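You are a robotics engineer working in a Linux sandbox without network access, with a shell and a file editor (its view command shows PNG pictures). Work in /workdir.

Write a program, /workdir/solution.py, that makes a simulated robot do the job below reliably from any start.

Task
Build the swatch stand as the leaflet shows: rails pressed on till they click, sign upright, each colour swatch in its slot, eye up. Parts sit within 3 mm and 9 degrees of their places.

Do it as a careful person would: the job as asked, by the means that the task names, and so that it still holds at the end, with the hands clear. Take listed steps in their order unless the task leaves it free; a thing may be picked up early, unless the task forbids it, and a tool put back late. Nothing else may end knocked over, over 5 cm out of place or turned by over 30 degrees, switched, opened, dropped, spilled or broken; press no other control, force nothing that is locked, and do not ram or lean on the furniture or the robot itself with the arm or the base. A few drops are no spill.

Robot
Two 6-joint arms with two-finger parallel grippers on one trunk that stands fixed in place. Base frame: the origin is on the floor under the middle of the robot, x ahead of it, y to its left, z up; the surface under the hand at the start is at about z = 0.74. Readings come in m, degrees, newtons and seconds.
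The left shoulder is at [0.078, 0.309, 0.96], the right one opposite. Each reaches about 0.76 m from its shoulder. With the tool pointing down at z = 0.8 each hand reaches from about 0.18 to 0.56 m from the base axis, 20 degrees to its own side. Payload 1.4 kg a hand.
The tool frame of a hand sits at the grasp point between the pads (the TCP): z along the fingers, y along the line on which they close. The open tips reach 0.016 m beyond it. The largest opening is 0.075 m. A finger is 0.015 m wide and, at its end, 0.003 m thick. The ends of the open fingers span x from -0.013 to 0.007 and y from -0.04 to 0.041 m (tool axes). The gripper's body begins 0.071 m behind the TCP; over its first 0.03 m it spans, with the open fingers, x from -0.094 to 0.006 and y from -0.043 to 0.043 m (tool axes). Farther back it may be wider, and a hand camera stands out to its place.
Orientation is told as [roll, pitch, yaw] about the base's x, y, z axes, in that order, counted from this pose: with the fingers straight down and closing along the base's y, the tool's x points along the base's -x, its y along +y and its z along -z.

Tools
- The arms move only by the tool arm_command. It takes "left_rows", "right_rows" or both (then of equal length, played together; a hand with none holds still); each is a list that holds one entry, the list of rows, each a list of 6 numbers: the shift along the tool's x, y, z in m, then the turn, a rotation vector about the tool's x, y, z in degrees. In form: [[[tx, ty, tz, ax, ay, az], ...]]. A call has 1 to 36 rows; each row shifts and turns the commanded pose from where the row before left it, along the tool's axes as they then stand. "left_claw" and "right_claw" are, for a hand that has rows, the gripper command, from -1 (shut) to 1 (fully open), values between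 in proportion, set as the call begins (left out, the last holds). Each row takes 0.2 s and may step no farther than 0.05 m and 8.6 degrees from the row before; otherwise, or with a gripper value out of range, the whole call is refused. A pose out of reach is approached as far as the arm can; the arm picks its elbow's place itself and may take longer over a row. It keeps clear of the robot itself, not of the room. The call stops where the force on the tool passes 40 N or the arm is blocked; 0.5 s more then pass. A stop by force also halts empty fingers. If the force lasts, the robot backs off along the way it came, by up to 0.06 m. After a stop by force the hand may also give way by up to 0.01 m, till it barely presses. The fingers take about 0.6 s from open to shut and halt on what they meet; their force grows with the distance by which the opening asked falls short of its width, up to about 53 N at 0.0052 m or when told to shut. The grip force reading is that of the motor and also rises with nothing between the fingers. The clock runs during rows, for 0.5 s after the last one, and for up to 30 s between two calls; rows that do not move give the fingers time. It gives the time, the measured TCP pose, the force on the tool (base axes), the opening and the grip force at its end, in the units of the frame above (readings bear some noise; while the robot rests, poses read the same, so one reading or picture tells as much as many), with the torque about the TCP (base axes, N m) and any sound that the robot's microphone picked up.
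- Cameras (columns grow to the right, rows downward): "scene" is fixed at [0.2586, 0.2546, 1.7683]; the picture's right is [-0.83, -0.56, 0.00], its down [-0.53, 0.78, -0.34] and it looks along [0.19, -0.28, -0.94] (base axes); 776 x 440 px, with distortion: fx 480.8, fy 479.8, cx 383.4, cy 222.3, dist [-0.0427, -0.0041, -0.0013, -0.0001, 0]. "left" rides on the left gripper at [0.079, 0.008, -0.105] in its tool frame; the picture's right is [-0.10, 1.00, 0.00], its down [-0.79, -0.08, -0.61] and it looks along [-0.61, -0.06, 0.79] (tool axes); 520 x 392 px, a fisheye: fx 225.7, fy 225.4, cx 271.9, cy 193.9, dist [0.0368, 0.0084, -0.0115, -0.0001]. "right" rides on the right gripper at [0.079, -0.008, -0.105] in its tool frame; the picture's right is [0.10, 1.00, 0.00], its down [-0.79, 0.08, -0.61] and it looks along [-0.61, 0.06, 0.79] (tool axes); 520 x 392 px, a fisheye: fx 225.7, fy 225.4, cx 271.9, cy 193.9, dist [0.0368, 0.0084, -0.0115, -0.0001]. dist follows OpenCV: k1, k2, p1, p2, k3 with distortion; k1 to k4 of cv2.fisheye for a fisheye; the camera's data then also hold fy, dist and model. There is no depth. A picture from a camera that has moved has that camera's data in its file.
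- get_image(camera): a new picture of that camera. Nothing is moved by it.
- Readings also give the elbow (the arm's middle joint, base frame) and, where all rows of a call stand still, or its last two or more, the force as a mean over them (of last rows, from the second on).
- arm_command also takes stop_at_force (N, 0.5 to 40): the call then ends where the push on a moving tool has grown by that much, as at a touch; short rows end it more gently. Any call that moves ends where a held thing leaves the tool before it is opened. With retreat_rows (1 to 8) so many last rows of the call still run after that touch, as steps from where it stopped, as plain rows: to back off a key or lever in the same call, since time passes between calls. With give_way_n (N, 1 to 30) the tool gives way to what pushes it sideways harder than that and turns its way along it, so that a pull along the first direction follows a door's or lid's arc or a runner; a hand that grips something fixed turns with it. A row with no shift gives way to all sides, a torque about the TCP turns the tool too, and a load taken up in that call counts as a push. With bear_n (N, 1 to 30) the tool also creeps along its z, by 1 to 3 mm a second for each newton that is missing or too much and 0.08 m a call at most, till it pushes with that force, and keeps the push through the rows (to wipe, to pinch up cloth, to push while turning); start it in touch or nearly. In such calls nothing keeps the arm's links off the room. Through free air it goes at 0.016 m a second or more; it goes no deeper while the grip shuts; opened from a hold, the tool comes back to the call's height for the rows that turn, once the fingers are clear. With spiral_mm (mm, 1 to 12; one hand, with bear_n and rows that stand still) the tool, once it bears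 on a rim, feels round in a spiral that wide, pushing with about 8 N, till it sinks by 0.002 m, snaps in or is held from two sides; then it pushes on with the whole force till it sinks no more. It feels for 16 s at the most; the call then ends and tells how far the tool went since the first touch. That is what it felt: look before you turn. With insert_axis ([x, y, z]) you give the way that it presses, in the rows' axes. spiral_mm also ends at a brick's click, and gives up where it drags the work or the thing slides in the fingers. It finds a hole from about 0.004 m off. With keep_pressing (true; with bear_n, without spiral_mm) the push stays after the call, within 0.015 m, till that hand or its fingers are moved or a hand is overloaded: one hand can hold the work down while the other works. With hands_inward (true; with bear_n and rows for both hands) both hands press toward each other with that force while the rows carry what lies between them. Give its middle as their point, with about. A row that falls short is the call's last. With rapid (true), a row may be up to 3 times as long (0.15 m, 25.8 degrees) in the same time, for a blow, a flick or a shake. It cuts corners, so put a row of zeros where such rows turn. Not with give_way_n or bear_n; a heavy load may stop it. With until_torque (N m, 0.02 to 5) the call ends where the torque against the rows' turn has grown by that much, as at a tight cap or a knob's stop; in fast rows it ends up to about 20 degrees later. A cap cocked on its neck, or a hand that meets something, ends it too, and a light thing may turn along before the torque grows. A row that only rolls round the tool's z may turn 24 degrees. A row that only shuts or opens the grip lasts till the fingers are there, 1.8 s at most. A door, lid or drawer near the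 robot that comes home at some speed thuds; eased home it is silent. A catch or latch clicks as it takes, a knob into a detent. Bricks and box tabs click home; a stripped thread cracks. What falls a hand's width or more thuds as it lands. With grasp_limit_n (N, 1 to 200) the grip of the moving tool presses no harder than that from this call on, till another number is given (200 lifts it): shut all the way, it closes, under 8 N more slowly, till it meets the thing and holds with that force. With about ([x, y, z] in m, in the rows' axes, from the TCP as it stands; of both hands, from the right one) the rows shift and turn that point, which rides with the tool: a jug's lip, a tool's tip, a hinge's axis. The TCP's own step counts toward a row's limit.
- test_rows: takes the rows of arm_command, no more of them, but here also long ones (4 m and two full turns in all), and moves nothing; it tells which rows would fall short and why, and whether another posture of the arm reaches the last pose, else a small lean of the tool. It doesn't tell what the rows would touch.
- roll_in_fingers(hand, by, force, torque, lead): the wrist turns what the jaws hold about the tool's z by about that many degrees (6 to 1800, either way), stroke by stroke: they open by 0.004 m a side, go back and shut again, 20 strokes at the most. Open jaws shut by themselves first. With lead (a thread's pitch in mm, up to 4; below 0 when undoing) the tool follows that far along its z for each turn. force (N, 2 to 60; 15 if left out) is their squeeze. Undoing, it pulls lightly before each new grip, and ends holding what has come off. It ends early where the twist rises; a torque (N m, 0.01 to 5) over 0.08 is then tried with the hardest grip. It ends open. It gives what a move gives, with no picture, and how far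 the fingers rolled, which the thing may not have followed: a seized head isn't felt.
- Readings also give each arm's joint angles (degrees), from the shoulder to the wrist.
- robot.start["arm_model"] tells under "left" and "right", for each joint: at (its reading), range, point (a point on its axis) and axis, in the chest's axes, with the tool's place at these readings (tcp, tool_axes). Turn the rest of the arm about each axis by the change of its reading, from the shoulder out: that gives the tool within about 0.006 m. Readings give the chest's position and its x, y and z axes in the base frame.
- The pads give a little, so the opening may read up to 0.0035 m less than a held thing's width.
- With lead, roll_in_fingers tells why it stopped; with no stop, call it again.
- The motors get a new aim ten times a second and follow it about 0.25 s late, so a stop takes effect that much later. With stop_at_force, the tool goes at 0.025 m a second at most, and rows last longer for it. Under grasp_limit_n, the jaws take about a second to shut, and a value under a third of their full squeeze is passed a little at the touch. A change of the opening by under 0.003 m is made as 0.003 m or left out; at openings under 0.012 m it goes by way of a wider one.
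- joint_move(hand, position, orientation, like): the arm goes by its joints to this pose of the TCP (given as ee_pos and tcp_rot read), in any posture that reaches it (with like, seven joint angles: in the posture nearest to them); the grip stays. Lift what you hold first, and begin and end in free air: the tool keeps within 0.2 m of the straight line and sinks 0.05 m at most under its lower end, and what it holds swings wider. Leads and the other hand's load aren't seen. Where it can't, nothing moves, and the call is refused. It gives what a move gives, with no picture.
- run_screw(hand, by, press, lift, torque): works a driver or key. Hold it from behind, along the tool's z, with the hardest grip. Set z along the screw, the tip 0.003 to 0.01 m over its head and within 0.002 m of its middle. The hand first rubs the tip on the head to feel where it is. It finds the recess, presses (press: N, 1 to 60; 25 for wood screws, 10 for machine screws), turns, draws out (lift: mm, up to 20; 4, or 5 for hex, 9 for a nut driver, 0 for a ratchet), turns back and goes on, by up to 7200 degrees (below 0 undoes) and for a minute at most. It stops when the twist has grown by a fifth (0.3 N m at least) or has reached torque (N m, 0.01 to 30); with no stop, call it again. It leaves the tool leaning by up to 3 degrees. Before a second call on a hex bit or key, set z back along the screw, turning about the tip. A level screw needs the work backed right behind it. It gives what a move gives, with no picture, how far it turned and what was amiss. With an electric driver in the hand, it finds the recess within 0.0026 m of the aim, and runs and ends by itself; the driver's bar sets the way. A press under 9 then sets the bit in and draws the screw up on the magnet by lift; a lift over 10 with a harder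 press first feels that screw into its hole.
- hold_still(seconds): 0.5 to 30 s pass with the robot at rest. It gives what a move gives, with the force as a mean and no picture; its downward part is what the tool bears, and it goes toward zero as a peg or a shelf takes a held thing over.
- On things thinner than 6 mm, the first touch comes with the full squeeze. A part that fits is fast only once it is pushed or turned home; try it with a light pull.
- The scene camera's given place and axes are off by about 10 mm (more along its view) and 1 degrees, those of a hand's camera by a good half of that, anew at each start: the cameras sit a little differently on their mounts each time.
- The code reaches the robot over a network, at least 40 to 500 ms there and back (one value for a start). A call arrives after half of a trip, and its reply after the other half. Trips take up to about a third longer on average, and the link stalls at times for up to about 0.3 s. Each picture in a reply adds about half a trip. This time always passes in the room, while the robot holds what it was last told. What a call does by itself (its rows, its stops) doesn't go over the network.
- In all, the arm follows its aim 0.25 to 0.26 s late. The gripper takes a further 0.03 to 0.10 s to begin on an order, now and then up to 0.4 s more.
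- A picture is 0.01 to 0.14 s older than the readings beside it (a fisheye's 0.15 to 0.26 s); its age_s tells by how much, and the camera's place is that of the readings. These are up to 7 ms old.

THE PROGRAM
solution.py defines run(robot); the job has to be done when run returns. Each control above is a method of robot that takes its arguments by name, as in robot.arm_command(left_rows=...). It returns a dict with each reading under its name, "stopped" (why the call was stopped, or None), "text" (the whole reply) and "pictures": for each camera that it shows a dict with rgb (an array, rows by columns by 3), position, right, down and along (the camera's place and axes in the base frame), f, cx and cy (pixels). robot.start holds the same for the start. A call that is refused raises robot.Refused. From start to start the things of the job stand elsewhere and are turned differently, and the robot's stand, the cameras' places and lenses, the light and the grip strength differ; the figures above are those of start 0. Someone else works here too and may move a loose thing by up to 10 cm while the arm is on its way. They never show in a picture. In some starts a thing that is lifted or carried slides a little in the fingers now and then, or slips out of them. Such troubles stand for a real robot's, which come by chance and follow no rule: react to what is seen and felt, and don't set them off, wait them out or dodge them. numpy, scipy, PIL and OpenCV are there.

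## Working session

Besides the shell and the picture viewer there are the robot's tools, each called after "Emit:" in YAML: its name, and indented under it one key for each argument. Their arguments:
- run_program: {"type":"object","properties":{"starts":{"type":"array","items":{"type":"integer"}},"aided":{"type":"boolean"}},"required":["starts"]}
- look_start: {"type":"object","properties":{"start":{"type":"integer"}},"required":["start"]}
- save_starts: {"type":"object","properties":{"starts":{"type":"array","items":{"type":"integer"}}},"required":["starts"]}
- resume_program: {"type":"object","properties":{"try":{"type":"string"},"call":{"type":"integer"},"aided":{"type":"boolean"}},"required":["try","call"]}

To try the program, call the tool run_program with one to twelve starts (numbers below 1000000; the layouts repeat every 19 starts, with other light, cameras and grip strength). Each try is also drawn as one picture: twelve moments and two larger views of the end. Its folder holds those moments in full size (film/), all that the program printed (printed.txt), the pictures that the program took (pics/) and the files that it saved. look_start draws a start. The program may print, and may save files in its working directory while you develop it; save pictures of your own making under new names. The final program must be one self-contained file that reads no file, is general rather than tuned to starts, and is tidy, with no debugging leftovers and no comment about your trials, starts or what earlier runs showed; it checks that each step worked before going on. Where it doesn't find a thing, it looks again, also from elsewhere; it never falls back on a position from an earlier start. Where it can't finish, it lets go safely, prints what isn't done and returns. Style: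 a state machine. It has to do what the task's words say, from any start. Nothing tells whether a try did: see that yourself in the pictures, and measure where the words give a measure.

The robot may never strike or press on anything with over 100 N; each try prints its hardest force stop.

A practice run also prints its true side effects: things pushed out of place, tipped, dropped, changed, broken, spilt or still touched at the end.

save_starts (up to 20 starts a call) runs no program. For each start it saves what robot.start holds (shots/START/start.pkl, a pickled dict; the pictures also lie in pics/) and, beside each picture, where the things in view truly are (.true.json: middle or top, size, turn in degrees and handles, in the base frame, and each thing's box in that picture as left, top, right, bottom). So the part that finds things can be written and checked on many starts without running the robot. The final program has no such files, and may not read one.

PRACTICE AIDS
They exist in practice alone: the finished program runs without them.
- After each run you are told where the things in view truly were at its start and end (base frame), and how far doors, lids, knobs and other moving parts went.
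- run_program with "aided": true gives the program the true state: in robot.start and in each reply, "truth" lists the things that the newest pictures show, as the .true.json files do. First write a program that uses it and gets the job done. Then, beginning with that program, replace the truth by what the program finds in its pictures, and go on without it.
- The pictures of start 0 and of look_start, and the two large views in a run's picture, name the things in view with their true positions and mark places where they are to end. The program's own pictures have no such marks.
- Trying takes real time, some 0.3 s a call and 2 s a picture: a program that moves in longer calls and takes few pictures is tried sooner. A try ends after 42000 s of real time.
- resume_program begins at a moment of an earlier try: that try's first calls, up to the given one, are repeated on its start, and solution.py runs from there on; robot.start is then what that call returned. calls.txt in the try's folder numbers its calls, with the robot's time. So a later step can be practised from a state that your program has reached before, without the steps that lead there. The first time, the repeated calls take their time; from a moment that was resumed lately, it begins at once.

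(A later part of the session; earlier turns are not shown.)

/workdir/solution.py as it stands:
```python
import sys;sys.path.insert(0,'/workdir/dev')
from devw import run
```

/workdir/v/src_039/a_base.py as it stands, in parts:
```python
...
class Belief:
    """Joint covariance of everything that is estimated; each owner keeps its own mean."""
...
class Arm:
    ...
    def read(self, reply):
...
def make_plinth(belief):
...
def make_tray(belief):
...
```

```bash
cd /workdir; python3 dev/sm.py 039; cat runs/039_start235/say.txt | cut -c1-170 | sed -n 66,130p
```

```text
** 039_start235
 draw-p !30 draw_plinth: the plinth has moved! !36 draw_plinth: there is no way to slide the plinth! loc plinth 0.8 [603.9 !43 draw_plinth: there is no way to slide the plinth! loc plinth 0.8 [604.1 !51 draw_plinth: there is no way to slide the plinth! loc plinth 0.79 [605. !59 draw_plinth: there is no way to slide the plinth! loc plinth 0.79 [603.5 !67 draw_plinth: there is no way to slide the plinth! loc plinth 0.75 [603.8 !75 draw_plinth: there is no way to slide the plinth! loc plinth 0.73 [603.6 !83 draw_plinth: there is no way to slide the plinth! loc plinth 0.76 [603.7 !91 draw_plinth: there is no way to slide the plinth!
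end 92 t 425.6 cpu 143.0 plinth [603.7  35.2 740. ] -101.61
** 039_start251
 draw-p. ; 73 middR r !100 carry: the middle rail slipped out of the fingers! loc middle rail 0.88 draw-p. ; 166 highR l !176 carry: the high rail slipped out of the fingers! loc high rail 0.88 ; 186 highR l in8.9 f3.4 <snap>.... ; 331 gree r in8.1 f0.6 |0.87 z-0.9 r-2.4. ; 390 blue l in7.9 f1.9 |0.91 z-0.8 r-2.5. ; 449 red r in7.9 f0.6 |0.9 z-1.2 r-2.6 ; 480 oran l in6.9 f0.9 |0.85 z-0.8 r-2.1 ; 509 yell l STOP@519 in0.3 |0.86 z-1. r-3. ; 537 pink r in10.3 f1.3 |0.8 z-0.4 r-1.7 draw-t ; 582 sign r |0.92 z-1. r-0.8 draw-t,,,,,,,,,,,,,
end 660 t 1585.0 cpu 165.81 plinth [326.5  51.1 741. ] -179.82
** 039_start260
 draw-p draw-p.... ; 156 grey l in7.5 f0.5 |0.72 z-0. r0.3 ; 185 brow r in9.2 f1. |0.89 z-1. r-0.6..... ; 354 red r in8.9 f0.8 |0.87 z-0.9 r-3.1 ; 385 oran l in7.4 f1.4 |0.89 z-0.5 r-2.. ; 441 pink r in7.7 f0.6 |0.83 z-0. r0.2 draw-t ; 485 sign r |0.92 z-1.1 r-0.8 draw-t,,,,,,,,,,,,,
end 560 t 1323.8 cpu 131.12 plinth [335.8  54.8 741. ] -178.37
** 039_start261
 draw-p draw-p ; 57 lowR l in9.4 f3.3 <snap>. ; 104 highR l in9. f3.6 <snap>.. ; 191 brow r in7.7 f0.3 |0.86 z-1.1 r-0.8. ; 246 gree r in7. f-0.3 |0.9 z-1.6 r-3.5.. ; 335 purp l in7.7 f0.5 |0.85 z-0.5 r1.7.... draw-t ; 484 sign r |0.95 z-0.7 r-0.8 draw-t,,, i.52/-1.1 i.62/4.1 i.64/-7.8,,,,,,,,,,
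end 571 t 1323.8 cpu 137.4 plinth [350.6 -17.5 740.8] 178.11
** 039_start262
 draw-p.. ; 94 highR l in9.4 f2.7 <snap>. ; 150 grey l in4.5 |0.67 z0.1 r0.1 ; 179 brow r in7.6 f0.6 |0.88 z-0.8 r-0.8..... ; 351 red r in7.8 f0.4 |0.88 z-1.1 r-3.6. ; 410 yell l in7.6 f1.4 |0.87 z-0.2 r-3.8 ; 441 pink r in5.7 f0.5 |0.79 z0.1 r-0.7 draw-t ; 484 sign r !501 lead_in: the sign's corner does not find the slot! |0.93 z-0.9 r-0.8 draw-t,,,,,,,,,,,,,
end 593 t 1585.2 cpu 129.5 plinth [341.7  11.8 741.5] 178.36
** 039_start263
 draw-p draw-p. ; 80 middR r in10.7 f5.4 <snap> ; 106 highR l in8.8 f1.7 <snap>. ; 161 grey l in6.6 f-1.2 |0.71 z0.2 r1.2.. ; 247 gree r in8.6 f1.7 |0.87 z-1.3 r0.5... ; 357 red r in4.1 |0.86 z-0.9 r-2.9 ; 383 oran l in7.6 f0.2 |0.87 z-0.8 r-2.6. ; 441 pink r in11.8 f3.2 |0.72 z-1.3 r1.4 draw-t ; 484 sign r |0.93 z-1. r-0.8 draw-t,,,,,,,,,,,,,
end 558 t 1354.3 cpu 136.65 plinth [361.9  10.6 742.1] -178.56
** 039_start264
 draw-p draw-p..... ; 206 brow r in8.6 f0.4 |0.87 z-0.6 r0.7. ; 260 gree r in7.6 f-0.5 |0.88 z-1.8 r-2.6... ; 374 red r in8.4 f-0.3 |0.91 z-1.2 r-3.6 ; 403 oran l in6.9 f0.2 |0.89 z-0.3 r-2.1.. draw-t ; 500 sign r |0.95 z-0.1 r-0.7 draw-t,,, i.59/-0.5,,,,,,,,,,
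end 572 t 1386.9 cpu 162.4 plinth [358.4   2.  741. ] -178.18
** 039_start265
 !24 find_plinth: the plinth has moved! draw-p ; 45 lowR l in9.4 f2.3 <snap>.... ; 200 brow r in7.7 f0.7 |0.78 z-0.4 r0.9.. ; 287 teal l in7.4 f-0. |0.88 z-1.1 r-3.2. ; 343 purp l in7.4 f0.1 |0.87 z0.1 r-1.5.... draw-t ; 496 sign r |0.92 z-0.8 r-0.9 draw-t i.47/-1.7,,,,,,,,,,,,,
end 572 t 1440.3 cpu 151.15 plinth [355.5 -22.  740.8] 179.06
** 039_start266
 draw-p... ; 115 whit r in9.2 f-0.2 |0.91 z-0.7 r-2.3........ ; 369 oran l in8.2 f1. |0.88 z0.1 r1.4. ; 427 pink r in7.7 f-0.2 |0.82 z-0. r-0.5 draw-t ; 470 sign r |0.93 z-0.4 r-4.3 draw-t,,,,,,,,,,,,,
end 542 t 1343.2 cpu 143.16 plinth [367.1  -7.9 740.6] 178.63
** 039_start267
 draw-p ; 43 lowR l ; 57 lowR l in9.2 f3. <snap>. ; 111 highR l in8.8 f2.6 <snap>.... ; 273 gree r in8.1 f0.3 |0.89 z-1.3 r-2.3. ; 332 blue l in8.1 f1.3 |0.9 z-0.2 r-0.8. ; 388 red r in7.2 f-0.2 |0.9 z-0.4 r-4.3. ; 443 yell l in8.3 f1.9 |0.84 z-0.5 r-1.3. draw-t ; 513 sign r |0.93 z-1.2 r2.5 draw-t,,, i.49/-1.8 i.73/3.8,,,,,,,,,
end 589 t 1373.9 cpu 134.75 plinth [353.8   6.6 741.2] -177.16
** 039_start268
 draw-p !30 draw_plinth: the plinth has moved! draw-p ; 46 lowR l in9.3 f3.1 <snap>... ; 151 grey l in8.1 f0.4 |0.6 z0.9 r1.7.... ; 295 blue l in6.7 f0.3 |0.86 z-0.9 r-3...... draw-t ; 480 sign r |0.9 z-1.1 r-0.8 draw-t,,,,,,,,,,,,,
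end 553 t 1434.5 cpu 143.08 plinth [357.8  -2.5 740.4] -179.22
** 039_start269
 draw-p draw-p ; 63 lowR l.. ; 120 highR l in9.2 f2.8 <snap>. ; 177 grey l in7.8 f0.6 |0.77 z0.8 r0.8.... ; 327 blue l in7.7 f0.4 |0.9 z-0.5 r-1.9. ; 382 red r in8. f0.6 |0.88 z-0.6 r-4.4... draw-t ; 518 sign r |0.93 z-0.5 r-4. draw-t,,,,,,,,,,,,,
end 592 t 1457.1 cpu 265.49 plinth [349.8   5.9 741.1] -179.82
== 30 search t 117.3 cpu 57.84
== 30 draw_plinth t 117.3 cpu 57.84
  # room 24.53 -118.19 76.89
  # plan plinth right 10 39 [85.6 76.7 31.2] [-0.6  0.1 -0.8] [345.  -5.]
   31 r to [596.7 -67.3 856.2] err [0.8 0.6 2.8] [ 0.1 -0.5 -0.2] F [-2. -1.  1.] op 39.8
   see 32 tray+ 0.85 OK 291 d [-0.2 -0.5 -0.2] [-0.1  0.   0. ]
   see 32 plinth 0.88 OK 360 d [ 0.2 -0.2  0.4] [0.1 0.  0. ]
   33 r to [596.8 -67.7 796.2] err [-0.5  0.7 -1.2] [-0.1  0.1 -0.1] F [-0. -0.  0.] op 39.8
   see 34 tray+ 0.64 OK 354 d [-0.5 -0.3 -0.1] [-0.   0.1  0.1]
   see 34 plinth 0.07 OK 473 d [-0.5 -0.3  2.5] [ 0.6 -0.   0.2]
   see 34 plinth 0.08 OK 335 d [ 2.5 12.   0.7] [0.1 0.  1.4]
   see 34 plinth 0.12 OK 372 d [20.   5.5  8.5] [ 2.5 -2.6 -1.2]
   hunt 34 plinth 0.87 [606.6  31.6 740.3] -101.88 up [-0. -0.  1.]
  # track moved 234.54 392
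  # TROUBLE the plinth has moved
== 34 back_off t 127.2 cpu 61.02
   35 r to [584.8 -94.2 835.7] err [-2.  -0.8 -3.2] [0.  0.7 0.3] F [ 2.  1. -0.] op 39.8
   36 r to [ 330. -340.  930.] err [ 1.1 -0.5  1.3] [ 0.1 -0.1 -0.2] F [ 1. -1.  0.] op 39.8
== 36 search t 138.3 cpu 61.08
== 36 draw_plinth t 138.3 cpu 61.08
  # room 24.21 -170.42 78.12
  # TROUBLE there is no way to slide the plinth
== 36 back_off t 138.3 cpu 61.62
== 36 search t 138.3 cpu 61.63
   37 l to [534.8  68.2 896.5] err [-1.9  0.6  1. ] [-0.1  0.   0.5] F [-3.  2. -1.] op 74.9
   see 38 tray+ 0.82 OK 111 d [ 0.1 -2.9  0.2] [-0.7 -0.1  0. ]
   see 38 tray+ 0.74 OK 382 d [-17.4 -10.2  -5. ] [ 0.4  0.2 -1.3]
   39 l to [487.9  32.6 896.5] err [-1.4 -0.4 -2.6] [ 0.1  0.2 -0.3] F [-1.  0. -1.] op 74.9
   see 40 tray+ 0.89 OK 479 d [-0.3 -1.2 -0.1] [-0. -0.  0.]
   see 40 tray+ 0.71 OK 232 d [ 0.  -0.1  0.9] [-0.1 -0.1  0. ]
   42 l to [531.8 126.3 896.5] err [-0.5 -0.4  0.5] [-0.   0.2  0.3] F [-2.  1. -0.] op 74.9
   see 43 tray+ 0.0 FAIL 0 d [0. 0. 0.] [0. 0. 0.]
   see 43 tray+ 0.69 OK 213 d [ 0.   0.5 -0. ] [-0.  0.  0.]
   hunt 43 plinth 0.8 [603.9  34.8 740. ] -101.66 up [0. 0. 1.]
  # located plinth 0.8 [603.9  34.8 740. ] -101.66 [0. 0. 1.]
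== 43 draw_plinth t 162.5 cpu 72.89
  # room 23.13 -170.19 78.34
  # TROUBLE there is no way to slide the plinth
== 43 back_off t 162.5 cpu 73.44
   44 l to [330. 340. 930.] err [1.8 0.2 1. ] [-0.  -0.2 -0.3] F [ 1. -1. -0.] op 74.9
== 44 search t 180.2 cpu 73.49
   45 l to [532.3  61.8 896.5] err [ 0.3 -0.1  1.5] [-0.1 -0.1  0.2] F [-3.  4. -1.] op 74.9
   see 46 tray+ 0.85 OK 112 d [-0.6 -0.4  1.1] [-0.  0. -0.]
   see 46 tray+ 0.72 OK 537 d [ 0.4  0.2 -1.1] [ 0. -0. -0.]
   47 l to [480.3  35.4 896.5] err [-1.5  2.7 -1.9] [ 0.2  0.6 -0. ] F [ 1.  1. -1.] op 74.9
   see 48 tray+ 0.92 OK 373 d [-0.1 -1.3 -0.9] [-0.1  0.   0. ]
   see 48 tray+ 0.73 OK 175 d [ 0.1  0.3 -0.2] [-0.  0.  0.]
   50 l to [535.8 123.2 896.5] err [ 4.8 -1.8  4.9] [-0.5 -1.5  0.1] F [-1. -0.  0.] op 74.9
   see 51 tray+ 0.0 FAIL 0 d [0. 0. 0.] [0. 0. 0.]
   see 51 tray+ 0.68 OK 271 d [ 0.5  1.9 -1.4] [0.2 0.  0. ]
   hunt 51 plinth 0.8 [604.1  34.7 740. ] -101.72 up [0. 0. 1.]
  # located plinth 0.8 [604.1  34.7 740. ] -101.72 [0. 0. 1.]
== 51 draw_plinth t 203.9 cpu 85.63
  # room 23.47 -170.23 78.28
  # TROUBLE there is no way to slide the plinth
== 51 back_off t 203.9 cpu 86.18
   52 l to [330. 340. 930.] err [ 0.1  1.  -0.9] [0.2 0.5 0.2] F [ 2. -1.  0.] op 74.9
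== 52 search t 222.4 cpu 86.23
   53 l to [526.6  55.7 896.5] err [-1.4  0.8  0.4] [0.1 0.2 0. ] F [-1.  1. -0.] op 74.9
   see 54 tray+ 0.91 OK 144 d [ 0.  -0.3  0.8] [ 0.3 -0.1 -0.1]
   see 54 tray+ 0.79 OK 552 d [ 0.8 -0.3  2.8] [-0.3  0.   0.1]
   55 l to [476.2  36.  896.5] err [-1.3 -0.5 -3.7] [ 0.4  0.5 -0.2] F [ 2. -1.  1.] op 74.9
   see 56 tray+ 0.84 OK 302 d [ 0.2 -0.5 -1. ] [-0.1  0.1  0. ]
   see 56 tray+ 0.72 OK 139 d [-1.6 -2.   2.1] [-0.1 -0.  -0.1]
   58 l to [539.1 117.4 896.5] err [ 1.9 -2.2  2.3] [-0.3 -0.6 -0.1] F [0. 0. 1.] op 74.9
```

```bash
cd /workdir; grep -n -B14 -A14 "stopped in row" runs/039_start251/say.txt | cut -c1-220
```

```text
946-== 509 pick t 1245.6 cpu 140.01
947-  # grasp yellow swatch 0.77 left 20.0 [  0.   14.  180.   20.    0.    8.  778.6]
948-   510 r to [ 330. -340.  930.] err [-3.   0.7 -2.5] [-0.1 -0.2  0.1] F [1. 0. 0.] op 0.0
949-   511 l to [559.1 313.9 853.8] err [0.9 1.3 0.3] [-0.3 -0.   0. ] F [-4.  0. -1.] op 20.0
950-   see 512 tray 0.77 OK 722 d [ 0.3  0.5 -0.2] [ 0.   0.  -0.1]
951-   see 512 yellow swatch 0.79 OK 19 d [-0.1  0.   0. ] [ 0.   0.1 -0.1]
952-   513 l to [559.1 313.9 818.8] err [-2.9  1.  -4.1] [-0.1  0.3  0.2] F [ 2. -0.  0.] op 20.0
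953-   see 514 tray 0.83 OK 669 d [ 0.8 -0.1  0.1] [ 0.  -0.1 -0.1]
954-   see 514 yellow swatch 0.64 OK 39 d [ 0.2 -0.1  0.2] [-0.  -0.1 -0.2]
955-   515 l to [559.1 313.8 818.8] err [2.2 0.3 2.3] [ 0.  -0.1 -0.3] F [ 1. -1.  1.] op 20.0
956-   516 l to [559.1 313.9 793.8] err [-0.7 -0.   1.2] [ 0.1  0.1 -0.3] F [0. 0. 1.] op 20.0
957-   see 517 tray 0.91 OK 612 d [ 0.6 -0.1 -0. ] [ 0.  -0.  -0.2]
958-   see 517 yellow swatch 0.38 FAIL 37 d [0. 0. 0.] [0. 0. 0.]
959-   518 l to [559.1 313.9 793.8] err [-0.6 -0.7  0.8] [0.  0.1 0.2] F [-0.  0.  1.] op 20.0
960:   519 l play  [559.3 313.1 796.3] F [-2.9, 0.3, -0.1] op 3.0 stopped in row 1 (left hand): the force on the tool passed its limit at 40 N (the readings are from after the stop); the commanded pose is now the measure
961-   520 l play  [559.6 312.1 810.7] F [2.4, -0.7, -0.6] op 3.0  ['stops so far: 1, the hardest at 40 N']
962-   520 l to [559.3 313.1 814.3] err [ 0.3 -1.  -3.5] [ 0.   0.2 -0.1] F [ 2. -1. -1.] op 3.0
963-   521 l play  [558.8 311.8 859. ] F [-1.6, 0.4, -0.7] op 3.0  ['stops so far: 1, the hardest at 40 N']
964-   521 l to [559.3 313.1 861.3] err [-0.5 -1.3 -2.3] [-0.1  0.  -0.2] F [-2.  0. -1.] op 3.0
965-== 521 next_part t 1274.6 cpu 140.94
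966-== 521 carry t 1274.6 cpu 140.94
967-   522 l play  [303.9 111.3 878.1] F [2.0, -0.7, 0.1] op 3.0  ['stops so far: 1, the hardest at 40 N']
968-   522 l to [304.5 113.4 878. ] err [-0.7 -2.1  0.1] [-0.1 -0.2  0.1] F [ 2. -1.  0.] op 3.0
969-   523 r play  [330.3 -79.6 864.5] F [0.5, -0.4, 0.5] op 0.0  ['stops so far: 1, the hardest at 40 N']
970-   523 r to [331.6 -77.7 868.6] err [-1.3 -1.8 -4.1] [-0.5  0.7  0.1] F [ 0. -0.  0.] op 0.0
971-   see 524 plinth+ 0.85 OK 944 d [-0.3 -0.2  0.3] [0.  0.1 0.1]
972-   see 524 yellow swatch 0.86 OK 35 d [0.6 1.3 1.7] [ 0.3 -0.2  0.1]
973-   see 525 plinth+ 0.79 OK 1126 d [0.5 0.1 0.2] [-0.  -0.1  0.1]
974-   see 525 yellow swatch 0.67 OK 27 d [-0.  0. -0.] [0.  0.  0.1]
```

```bash
cd /workdir; for f in runs/02[0-9]_*/say.txt runs/03[0-9]_*/say.txt; do grep -B3 "TROUBLE.*\(has moved\|not where\)" $f | grep -a "hunt\|TROUBLE" | tr '\n' ' ' | cut -c1-330 | sed "s|^|$(dirname $f | cut -c6-) |"; grep -q "TROUBLE.*\(has moved\|not where\)" $f && echo; done | grep . | grep -v "^03[2-6]" | cut -c1-260
```

```text
021_start105   # TROUBLE the high rail is not where it was 
023_start201    hunt 330 plinth 0.74 [407.8  62.7 740.1] 173.11 up [ 0. -0.  1.]   # TROUBLE the plinth has moved   # TROUBLE the low rail is not where it was    hunt 366 low rail 0.64 [548.7 347.4 755.8] 82.65 up [ 1.  -0.1 -0. ]   # TROUBLE the low rail has 
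023_start205    hunt 50 low rail 0.84 [516.7 284.3 744. ] -89.32 up [ 0. -0.  1.]   # TROUBLE the low rail has moved    hunt 421 tray 0.68 [514.5 285.8 739.4] -0.2 up [0. 0. 1.]   # TROUBLE the tray has moved   # TROUBLE the tray is not where it was 
023_start206    hunt 171 plinth 0.7 [332.2 -25.8 740.7] 168.11 up [0. 0. 1.]   # TROUBLE the plinth has moved    hunt 465 tray 0.57 [583.4 342.4 739.6] 0.71 up [ 0. -0.  1.]   # TROUBLE the tray has moved 
023_start207    hunt 50 plinth 0.82 [307.1   9.3 740.6] -149.67 up [0. 0. 1.]   # TROUBLE the plinth has moved 
023_start208    hunt 56 low rail 0.71 [620.8 252.1 744.5] -93.96 up [-0.  0.  1.]   # TROUBLE the low rail has moved 
023_start209    hunt 29 plinth 0.9 [465.2  10.9 739.9] -164.87 up [0. 0. 1.]   # TROUBLE the plinth has moved    hunt 417 tray 0.78 [533.  274.7 739.3] -4.27 up [ 0. -0.  1.]   # TROUBLE the tray has moved    hunt 435 tray 0.6 [534.1 297.9 739.2] -3.71 up [ 0.
023_start210   # TROUBLE the high rail is not where it was   # TROUBLE the high rail is not where it was   # TROUBLE the high rail is not where it was   # TROUBLE the high rail is not where it was   # TROUBLE the high rail is not where it was   # TROUBLE the h
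023_start213    hunt 34 plinth 0.9 [539.6 108.7 740.3] 70.41 up [ 0. -0.  1.]   # TROUBLE the plinth has moved 
027_start213   # TROUBLE the plinth has moved    hunt 48 plinth 0.93 [293.7 -22.7 740.4] 175.56 up [0. 0. 1.]   # TROUBLE the plinth has moved 
028_start209   # TROUBLE the plinth has moved 
029_start227   # TROUBLE the plinth has moved    hunt 57 low rail 0.76 [622.8 291.9 744.5] -94.87 up [-0.  0.  1.]   # TROUBLE the low rail has moved    hunt 63 low rail 0.8 [606.5 251.7 744.5] -95.17 up [-0. -0.  1.]   # TROUBLE the low rail has moved 
029_start230    hunt 402 tray 0.77 [531.  325.2 739.2] -1.98 up [ 0. -0.  1.]   # TROUBLE the tray has moved 
031_start236    hunt 34 plinth 0.71 [452.7 107.8 740.3] 171.85 up [0. 0. 1.]   # TROUBLE the plinth has moved 
031_start237   # TROUBLE the plinth has moved 
031_start239    hunt 34 plinth 0.73 [399.6 114.8 739.8] 166.44 up [0. 0. 1.]   # TROUBLE the plinth has moved 
031_start243   # TROUBLE the orange swatch is not where it was   # TROUBLE the orange swatch is not where it was 
031_start245   # TROUBLE the yellow swatch is not where it was    hunt 953 yellow swatch 0.54 [337.   69.3 763.2] 178.26 up [ 0. -0.  1.]   # TROUBLE the yellow swatch has moved   # TROUBLE the yellow swatch is not where it was    hunt 1094 yellow swatch 0.52 
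037_start227   # TROUBLE the plinth has moved    hunt 34 plinth 0.77 [417.9 -55.7 740.2] -107.07 up [0. 0. 1.]   # TROUBLE the plinth has moved 
037_start235    hunt 34 plinth 0.78 [461.6  67.1 740.3] -104.4 up [-0.  0.  1.]   # TROUBLE the plinth has moved 
037_start245    hunt 94 middle rail 0.86 [ 563.2 -306.5  755.3] -86.19 up [1.  0.1 0. ]   # TROUBLE the middle rail has moved 
037_start246   # TROUBLE the plinth has moved 
037_start248    hunt 106 high rail 0.86 [582.1 354.5 755. ] -100.52 up [-1.   0.2 -0. ]   # TROUBLE the high rail has moved 
038_start235   # TROUBLE the plinth is not where it was 
038_start252    hunt 501 tray 0.84 [ 471.7 -269.2  740. ] -2.23 up [ 0. -0.  1.]   # TROUBLE the tray has moved 
038_start253   # TROUBLE the plinth has moved 
038_start256   # TROUBLE the plinth has moved    hunt 34 plinth 0.65 [463.6 -29.6 740.3] -177.97 up [0. 0. 1.]   # TROUBLE the plinth has moved 
039_start235    hunt 34 plinth 0.87 [606.6  31.6 740.3] -101.88 up [-0. -0.  1.]   # TROUBLE the plinth has moved 
039_start265   # TROUBLE the plinth has moved 
039_start268   # TROUBLE the plinth has moved 
```

```bash
cd /workdir; cat dev/devw.py; cat dev/drop.py; ls runs/039_start235/ck* | head; grep -n "bars" src/*.py
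```

```text
"""development wrapper: logs calls, fits and checkpoints"""
import sys,os,time,pickle,json,traceback,glob
os.environ['OMP_NUM_THREADS']=os.environ['OPENBLAS_NUM_THREADS']='1'
sys.path[:0]=['/workdir/src','/workdir/dev']
import a_base,b_rig,c_job
from c_job import *
cv2.setNumThreads(1)
np.set_printoptions(precision=1,suppress=True,linewidth=220)
SKIP=0;N=[0];LAST=[None];JOB=[None];IM={}
def say(*a):
    with open('say.txt','a') as f: print(*[round(float(x),2) if isinstance(x,(float,np.floating)) else x for x in a],file=f)
class Proxy:
    def __init__(s,robot): s.robot=robot;s.start=robot.start;s.Refused=robot.Refused
    def __getattr__(s,name):
        def f(**kw):
            r=getattr(s.robot,name)(**kw);N[0]+=1;LAST[0]=r
            rec={k:v for k,v in r.items() if k!='pictures'}
            if 'pictures' in r and r['pictures']:
                rec['pictures']={c:{**p,'rgb':cv2.imencode('.jpg',p['rgb'],[1,97,cv2.IMWRITE_JPEG_SAMPLING_FACTOR,cv2.IMWRITE_JPEG_SAMPLING_FACTOR_444])[1]} for c,p in r['pictures'].items()}
            with open('calls.pk','ab') as g: pickle.dump((N[0],name,kw,rec),g)
            return r
        return f
def overlay(view,marks,tag,q):
    n=getattr(view,'n',N[0])
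    with open('marks.pk','ab') as g: pickle.dump((n,tag,q,marks.pixels.astype(np.float32),marks.agreement(marks.pixels).astype(np.float16) if len(marks) else []),g)
_fit=a_base.fit;_hunt=a_base.choose;depth=[0]
def fit(view,frames,mk,need,**k):
    rel=[inv(view.arm.T)@f.T for f in frames];R=view.arm.T[:3,:3]
    q=_fit(view,frames,mk,need,**k)
    if not depth[0]:
        for f,A in list(zip(frames,rel))[:1]:
            d=difference(A,inv(view.arm.T)@f.T);m=mk();say('   see',getattr(view,'n',N[0]),f.name+'+'*(len(frames)>1),q,'OK' if q>=need else 'FAIL',len(m),'d',R@d[:3],np.degrees(R@d[3:]))
        overlay(view,m,frames[0].name,q)
    return q
def hunt(views,body,scene,*a,**k):
    depth[0]+=1
    try: q=_hunt(views,body,scene,*a,**k)
    finally: depth[0]-=1
    if q: say('   hunt',N[0],body.name,q,body.T[:3,3],yaw_of(body.T),'up',body.T[:3,2])
    if q:
        for v in views[:1] if len(views)==1 or body.holder else []: overlay(v,Marks.on_bodies(v,[body],list({*scene,body})),body.name,q)
    return q
for m in(a_base,b_rig,c_job): m.fit=fit;m.choose=hunt
Arm.astray=False;Job.hands_gap=185
class Dev(Job):
    def note(s,*a): say('  #',*a)
    def look(s,arm):
        v=super().look(arm);v.n=N[0];s.truth=LAST[0].get('truth');return v
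    def play(s,arm,commands,opening=None,rest=3,**o):
        s.q0=arm.joints;ok=super().play(arm,commands,opening,rest,**o);r=s.reply
        ex=[l for l in r['text'].split('\n') if l.strip() and not any(l.startswith(k) for k in('time_s','left_','right_','chest','left joints','right joints'))]
        if not getattr(s,'inmove',0) or ex or not ok: say('  ',N[0],arm.name[0],'play',o or '',arm.T[:3,3],'F',r[arm.name+'_force'],'op',arm.opening,r['stopped'] or '',ex or '')
        return ok
    def move(s,arm,*T,**o):
        s.inmove=1;dr,fr=arm.droop.copy(),arm.friction.copy()
        for t in T:
            if arm.room(t)<0: say('   !! unreachable',t[:3,3],arm.inverse(t))
        ok=super().move(arm,*T,**o);s.inmove=0;d=difference(T[-1],arm.T)
        with open('moves.pk','ab') as g: pickle.dump(dict(n=N[0],h=arm.name,q0=s.q0,q=arm.joints,goal=arm.aim(T[-1]),cmd=arm.inverse(arm.command)[0],head=arm.heading,droop=dr,fr=fr,ok=ok,o=o,held=bool(arm.held),mean=arm.mean),g)
        say('  ',N[0],arm.name[0],'to',T[-1][:3,3],'err',d[:3],np.degrees(d[3:]),'F',np.round(s.reply[arm.name+'_force']),'op',arm.opening)
        return ok
    def step(s,state):
        rb=s.robot;s.robot=None;rp=s.reply;s.reply={k:v for k,v in rp.items() if k!='pictures'}
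        vw=s.views;s.views={}
        c=s.__class__;s.__class__=Dev;pickle.dump((s,state.__name__),open(f'ck_{N[0]:04d}_{state.__name__}.pk','wb'));s.robot=rb;s.__class__=c;s.views=vw
        say('==',N[0],state.__name__,'t',s.reply['time_s'],'cpu',time.process_time())
        if state.__name__=='back_off' and s.todo and SKIP and s.troubles>=SKIP and not any(a.held for a in s.arms) and s.todo[0].kind=='swatch':
            p=s.todo.pop(0);s.troubles=0;say('  # SKIP',p.name);s.lost=[t for t in s.lost if t is not p];s.scene.remove(p)
            if not s.todo: return s.finish
        return super().step(state)
def resume(robot):
    """the checkpoint whose clock matches robot.start, if any"""
    if not os.path.exists('/workdir/dev/resume.txt'): return None
    for f in open('/workdir/dev/resume.txt').read().split():
        for g in glob.glob('/workdir/runs/'+f):
            s,name=pickle.load(open(g,'rb'))
            if robot.start.get('time_s',1)>0:
                N[0]=int(os.path.basename(g).split('_')[1]);return s,name
def run(robot,cls=Dev,first=None):
    p=Proxy(robot);got=resume(robot)
    if got: s,name=got;s.__class__=cls;s.robot=p;state=getattr(s,first or name)
    else: s=cls(p);state=None
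    try: s.run(state)
    except Exception: say(traceback.format_exc());print(traceback.format_exc()[-150:])
    for a in s.arms: say(a.name,'off',np.degrees(a.mean[:6]),'sag',np.degrees(a.mean[6:12]),'fr',a.friction,'mount',a.camera.mean[:3,3])
    say('end',N[0],'t',s.reply['time_s'],'cpu',time.process_time(),'plinth',s.plinth.T[:3,3],yaw_of(s.plinth.T))
"""practice of the recovery: lets parts go once each, at a random moment of their carry"""
from devw import *
import devw
KINDS=('rail',);STOP='swatch';ONLY=None
class Drop(Dev):
    def step(s,state):
        s.state=state.__name__
        if s.todo and s.todo[0].kind==STOP and s.state=='next_part': s.todo=[];return s.finish
        if ONLY and s.state=='next_part':
            while s.todo and s.todo[0].kind!='rail' and not any(s.todo[0].name.startswith(o) for o in ONLY): s.todo.pop(0)
        return super().step(state)
    def play(s,arm,commands,opening=None,rest=3,**o):
        if not hasattr(s,'rng'): s.rng=np.random.default_rng(int(os.getcwd().split('start')[-1]));s.fuse={}
        part=arm.held
        if part and part.kind in KINDS and opening is None and s.state in('pick','hand_over','carry') and not s.other(arm).held:
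            left=s.fuse.setdefault(part.name,int(s.rng.integers(3,42)))
            s.fuse[part.name]-=len(commands)
            if 0<left<=len(commands):
                super().play(arm,commands[:left],rest=0);say('  # DROP',part.name,s.state,part.T[:3,3])
                super().play(arm,commands[left:left+2],arm.grip_width+4,rest=1);super().play(arm,[],0,rest=3)
                return super().play(arm,[],rest=1)
        return super().play(arm,commands,opening,rest,**o)
    def locate(s,thing,place,views):
        rb,rp,c=s.robot,s.reply,s.__class__;s.robot=None;s.reply={};s.__class__=Job
        for v in views: v.levels={0:v.levels[0]}
        pickle.dump((s,thing,place,views,getattr(s,'truth',None)),open(f'loc_{N[0]:04d}.pk','wb'));s.robot,s.reply,s.__class__=rb,rp,c
        return super().locate(thing,place,views)
def run(robot): devw.run(robot,Drop)
runs/039_start235/ck_0000_calibrate.pk
runs/039_start235/ck_0010_find_trays.pk
runs/039_start235/ck_0024_find_parts.pk
runs/039_start235/ck_0024_find_plinth.pk
runs/039_start235/ck_0024_read_leaflet.pk
runs/039_start235/ck_0030_draw_plinth.pk
runs/039_start235/ck_0030_search.pk
runs/039_start235/ck_0034_back_off.pk
runs/039_start235/ck_0036_back_off.pk
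runs/039_start235/ck_0036_draw_plinth.pk
src/a_base.py:347:    Its bars (a frame at the fingertips' height, and a width) are what it can be slid by.
src/a_base.py:356:        self.holes, self.bars = np.zeros((0, 6)), []
src/a_base.py:405:    body.bars.append((pose((0, RIDGE_Y, SLAB + 3.5)), 18))
src/a_base.py:421:        body.bars.append((pose((x, 0, TRAY_FLOOR + 3.5), rz(90)), 14))
src/c_job.py:304:        """A hold on one of its bars that takes a body far along its way, and how far. A bar's very end comes last."""
src/c_job.py:307:        for arm, (bar, width), x, yaw, lean, tilt in product(free, body.bars, places, (0, 180), (LEAN, 5, 35), range(-24, 25, 8)):
src/c_job.py:744:            self.plinth.bars.append((shifted(part.seat, max(part.height - 16, 4) * UP), part.width))
```

```bash
cd /workdir/dev; python3 - <<'EOF'
s=open('devw.py').read()
s=s.replace("                N[0]=int(os.path.basename(g)","                B=Belief();s.plinth.bars=make_plinth(B).bars+[(b[0],198,22) for b in s.plinth.bars if b[-1]==22]\n                for b in s.trays.values(): b.bars=make_tray(B).bars\n                N[0]=int(os.path.basename(g)")
open('devw.py','w').write(s)
EOF
echo 039_start235/ck_0036_draw_plinth.pk > resume.txt
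```

```text
(no output)
```

Emit:
resume_program:
  try: "039_start235"
  call: 36

```text
start 235: the program ran to its end; ended at 1465 s after 529 calls; force stops 0; side effects: none; picture: runs/040_start235/film.png
truly, at the start (base frame, m): swatch stand plinth middle [0.542, 0.029, 0.753], turned -104.0 degrees; colour swatch middle [0.485, -0.325, 0.769], turned -90.0 degrees; colour swatch middle [0.545, 0.405, 0.769], turned -87.0 degrees; colour swatch middle [0.553, 0.265, 0.769], turned -87.0 degrees; colour swatch middle [0.545, -0.185, 0.769], turned -90.0 degrees; colour swatch middle [0.485, -0.185, 0.769], turned -90.0 degrees; colour swatch middle [0.549, 0.335, 0.769], turned -87.0 degrees; colour swatch middle [0.489, 0.331, 0.769], turned -87.0 degrees; colour swatch middle [0.485, 0.401, 0.769], turned -87.0 degrees; colour swatch middle [0.545, -0.255, 0.769], turned -90.0 degrees; colour swatch middle [0.494, 0.261, 0.769], turned -87.0 degrees; colour swatch middle [0.485, -0.255, 0.769], turned -90.0 degrees; colour swatch middle [0.545, -0.325, 0.769], turned -90.0 degrees; header sign middle [0.67, -0.255, 0.808], turned -90.0 degrees; low rail middle [0.609, 0.339, 0.752], turned -87.0 degrees; middle rail middle [0.605, -0.255, 0.76], turned -90.0 degrees
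truly, at the end (base frame, m): swatch stand plinth middle [0.347, -0.005, 0.753], turned -179.0 degrees; colour swatch middle [0.406, 0.057, 0.784], turned 0.0 degrees; colour swatch middle [0.366, 0.057, 0.784], turned -179.0 degrees; colour swatch middle [0.326, 0.057, 0.784], turned 2.0 degrees; colour swatch middle [0.286, 0.056, 0.784], turned -180.0 degrees; colour swatch middle [0.407, 0.009, 0.8], turned -180.0 degrees; colour swatch middle [0.367, 0.009, 0.8], turned 1.0 degrees; colour swatch middle [0.327, 0.008, 0.8], turned 1.0 degrees; colour swatch middle [0.286, 0.008, 0.8], turned -179.0 degrees; colour swatch middle [0.407, -0.039, 0.816], turned -179.0 degrees; colour swatch middle [0.367, -0.039, 0.816], turned 2.0 degrees; colour swatch middle [0.327, -0.039, 0.816], turned -180.0 degrees; colour swatch middle [0.287, -0.04, 0.816], turned 0.0 degrees; header sign middle [0.348, -0.083, 0.817], turned -179.0 degrees; low rail middle [0.346, 0.057, 0.761], turned -179.0 degrees; middle rail middle [0.347, 0.009, 0.769], turned -179.0 degrees
```

```bash
cd /workdir; head -60 runs/040_start235/say.txt | cut -c1-170; python3 dev/sm.py 040; rm dev/resume.txt
```

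```text
== 36 draw_plinth t 138.3 cpu 0.41
  # room 24.21 -170.42 78.12
  # plan plinth right 17 46 [ 89.  -62.   29.2] [-0.3  0.  -0.9] [345.  -5.]
   37 r to [524.1 -44.7 854.4] err [0.9 1.5 1.1] [-0.  -0.1 -0. ] F [-2. -1.  0.] op 15.6
   see 38 plinth 0.88 OK 565 d [0.4 0.7 0.6] [ 0.1 -0.  -0.1]
   39 r to [527.7 -42.6 794.4] err [-0.  -0.4  1.2] [ 0.2 -0.1  0.2] F [-1. -0.  0.] op 15.6
   see 40 plinth 0.78 OK 538 d [0.5 0.3 0.3] [ 0.1 -0.  -0.1]
   41 r to [527.8 -42.5 769.4] err [-0.4 -0.6  0.4] [ 0.2 -0.1 -0.3] F [1. 1. 2.] op 15.6
   see 42 plinth 0.73 OK 459 d [ 0.1 -0.1  0.3] [-0.  -0.1 -0.1]
   43 r play  [527.5 -42.9 769.6] F [-3.9, -1.5, 1.8] op 3.5  
   44 r to [363.2 -38.4 770.5] err [15.6 -3.6  0.9] [-0.6 -2.3 -2.9] F [ 7.  2. -2.] op 3.5
   45 r play  [373.7 -37.8 771.2] F [3.4, 2.0, -1.0] op 15.6  
   46 r to [373.7 -37.8 831.2] err [ 0.8  0.5 -1.3] [-0.2  0.2  0.1] F [-1.  0. -1.] op 15.6
   see 47 plinth 0.87 OK 595 d [ 0.7 -1.6  1.5] [ 0.2 -0.1 -1.5]
   48 r to [ 330. -340.  930.] err [ 4.3 -1.2  1.3] [ 0.1 -0.9 -0.2] F [ 3. -0. -0.] op 15.6
== 48 draw_plinth t 169.7 cpu 2.21
  # room 24.92 -58.2 73.9
  # plan plinth right 30 30 [ 5.6 78.5 29.7] [-0.6  0.  -0.8] [345.  -5.]
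   49 r to [535.5   0.  854.8] err [-1.6  1.3 -2. ] [-0.1  0.2  0. ] F [ 1. -1.  0.] op 39.8
   see 50 plinth 0.77 OK 320 d [-0.3 -1.   1.2] [-0.   0.1  0.1]
   51 r to [535.3  -0.3 794.9] err [-2.1  0.4  0.7] [-0.3  0.4  0.1] F [-1.  0.  0.] op 39.8
   see 52 plinth 0.75 OK 356 d [-0.1 -1.1  0.5] [-0.1 -0.2 -0.1]
   53 r to [534.   -1.5 770. ] err [-1.1 -0.4  0.4] [-0.2  0.3  0.2] F [-0.  1.  1.] op 39.8
   see 54 plinth 0.65 OK 402 d [0.1 0.1 0.8] [ 0.  -0.1  0. ]
   see 54 plinth 0.63 OK 402 d [0.1 0.1 0.9] [ 0.1 -0.2  0. ]
   55 r play  [533.4  -2.3 769.5] F [-0.3, 1.1, 1.4] op 17.9  
   57 r to [338.7 -83.5 770.1] err [0.8 3.1 2. ] [ 0.8 -0.5  0.7] F [ 2.  4. -2.] op 17.5
   58 r play  [339.  -79.8 772. ] F [-0.4, -0.2, 0.1] op 39.8  
   59 r to [339.  -79.8 832. ] err [ 0.3 -0.9  2.5] [ 0.2 -0.3  0.1] F [-1. -0. -1.] op 39.8
   see 60 plinth 0.78 OK 345 d [0.7 0.8 2.2] [ 0.3 -0.1  0.1]
   61 r to [ 330. -340.  930.] err [2.3 1.1 1.2] [-0.1 -0.7 -0.1] F [ 0.  0. -1.] op 39.8
== 61 draw_plinth t 208.1 cpu 4.17
  # room 26.76 26.23 0.81
== 61 next_part t 208.1 cpu 4.59
== 61 pick t 208.1 cpu 4.59
  # grasp low rail 8.07 left 32.0 [  0.   11.  180.   20.   -4.    2.1  17.9]
   62 l to [587.  328.  822.3] err [-1.2 -0.3  0.7] [0.1 0.  0.1] F [-3.  1.  0.] op 32.4
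   see 63 tray+ 0.9 OK 589 d [ 0.9 -1.7  0.7] [ 0.3 -0.1 -0. ]
   see 63 low rail 0.87 OK 328 d [ 1.3 -0.2  0.4] [-0.1 -0.1  0.1]
   64 l to [599.3 326.9 787.5] err [ 2.8 -1.1  1.9] [-0.1 -0.9 -0. ] F [-4.  1. -1.] op 32.4
   see 65 tray+ 0.92 OK 520 d [ 0.6 -0.   0.1] [ 0.1 -0.  -0. ]
   see 65 low rail 0.84 OK 238 d [ 0.3 -0.   0.1] [-0.1 -0.  -0. ]
   66 l to [600.2 327.3 787.5] err [-0.9 -0.1 -2.7] [0.  0.3 0. ] F [ 1. -0.  0.] op 32.4
   67 l to [602.  327.4 762.5] err [-1.5  0.5 -0.4] [0.1 0.2 0.1] F [2. 0. 1.] op 32.4
   see 68 tray+ 0.9 OK 381 d [0.5 0.2 0.1] [ 0.1 -0.   0.1]
   see 68 low rail 0.75 OK 196 d [ 0.   0.2 -0.2] [-0.  0.  0.]
   69 l to [602.6 327.6 762.5] err [1.  0.3 1. ] [-0.  -0.2  0.1] F [-4. -0. -0.] op 32.4
   70 l play  [603.7 328.2 763.8] F [-4.2, 0.3, 0.3] op 21.1  
   71 l to [603.7 328.2 781.8] err [-1.2  0.6 -2.5] [-0.   0.1 -0.1] F [-3.  0. -1.] op 21.1
   72 l to [583.8 327.2 828.8] err [-3.4 -0.3 -4.2] [0.  0.8 0. ] F [ 3.  1. -0.] op 21.1
== 72 next_part t 236.5 cpu 7.07
== 72 carry t 236.5 cpu 7.08
   73 l to [342.1  59.3 836.9] err [ 1.  -2.5  2.8] [-0.2 -0.  -0.1] F [1. 1. 0.] op 21.1
   see 74 plinth 0.88 OK 402 d [-10.  -11.6   2.7] [-0.8  0.2 -1.1]
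   see 74 low rail 0.85 OK 220 d [ 0.2 -0.   0.6] [0.  0.1 0.2]
   76 l to [340.   59.4 796.3] err [ 1.9 -1.9  1.8] [-0.4  0.   0.4] F [ 0.  0. -0.] op 21.1
   see 77 plinth 0.87 OK 421 d [-0.4 -2.9  1.6] [-0.5  0.1  0. ]
   see 77 low rail 0.77 OK 222 d [-0.  0. -0.] [-0.   0.1  0. ]
== 77 insert t 248.0 cpu 7.66
   78 l to [339.9  59.2 785.4] err [-0.9 -0.5 -0.7] [-0.   0.2 -0.1] F [-0.  0.  2.] op 21.1
** 040_start235
 draw-p draw-p ; 61 lowR l in9.1 f3. <snap>..... ; 224 blac r in8.7 f2.7 |0.9 z-1.4 r-3.9..... ; 389 oran l in7.2 f0.5 |0.87 z-0.1 r-1.3 ; 419 yell l in7.6 f2.3 |0.88 z-0.1 r-1.4. draw-t ; 492 sign r |0.94 z-1. r-0.6 draw-t,,,,,,,,,,,,,
end 565 t 1465.2 cpu 73.0 plinth [344.8  -2.1 741.4] -178.73
```

```bash
cd /workdir; for r in 023 027 028 029 031 037 038 039; do grep -H "TROUBLE" runs/${r}_*/say.txt | sed 's|runs/||; s|/say.txt:  # TROUBLE||' | awk '{k=$1; $1=""; print k, $0}' | sed 's/the \(white\|grey\|brown\|black\|green\|teal\|blue\|purple\|red\|orange\|yellow\|pink\) swatch/SW/' | sort | uniq -c | awk '{$1=$1};1' | grep -v "has moved" | cut -c1-100; done | grep -v "^[0-9]* 02[38]" | sort -k2,2 | head -70
```

```text
1 029_start220 the middle rail slipped out of the fingers
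1 029_start221 the high rail slipped out of the fingers
1 029_start224 the low rail slipped out of the fingers
1 029_start225 the low rail cannot be brought over its seat
1 029_start231 SW cannot be brought over its seat
1 031_start235 SW has left its place
3 031_start235 SW is not to be seen
2 031_start243 SW is not where it was
7 031_start243 SW is not in its place
1 031_start244 the sign's corner does not find the slot
1 031_start245 the arm was stopped on its way
16 031_start245 SW is not in its place
17 031_start245 SW is not to be seen
3 031_start245 SW is not where it was
9 031_start245 SW has left its place
2 037_start235 the high rail does not go in
7 037_start235 the high rail does not click
1 037_start250 SW does not go in
1 037_start250 SW is not in its place
2 037_start250 SW is not to be seen in the fingers
1 038_start235 the plinth is not where it was
8 038_start235 the plinth is not to be seen
2 038_start251 the middle rail has come down beside its seat
2 038_start251 the middle rail is not to be seen in the fingers
5 038_start251 the middle rail does not click
8 039_start235 there is no way to slide the plinth
1 039_start251 the high rail slipped out of the fingers
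1 039_start251 the middle rail slipped out of the fingers
1 039_start262 the sign's corner does not find the slot
```

```bash
cd /workdir; cp -r src v/src_041; printf "import sys;sys.path.insert(0,'/workdir/dev')\nfrom drop import run\n" > solution.py
```

```text
(no output)
```

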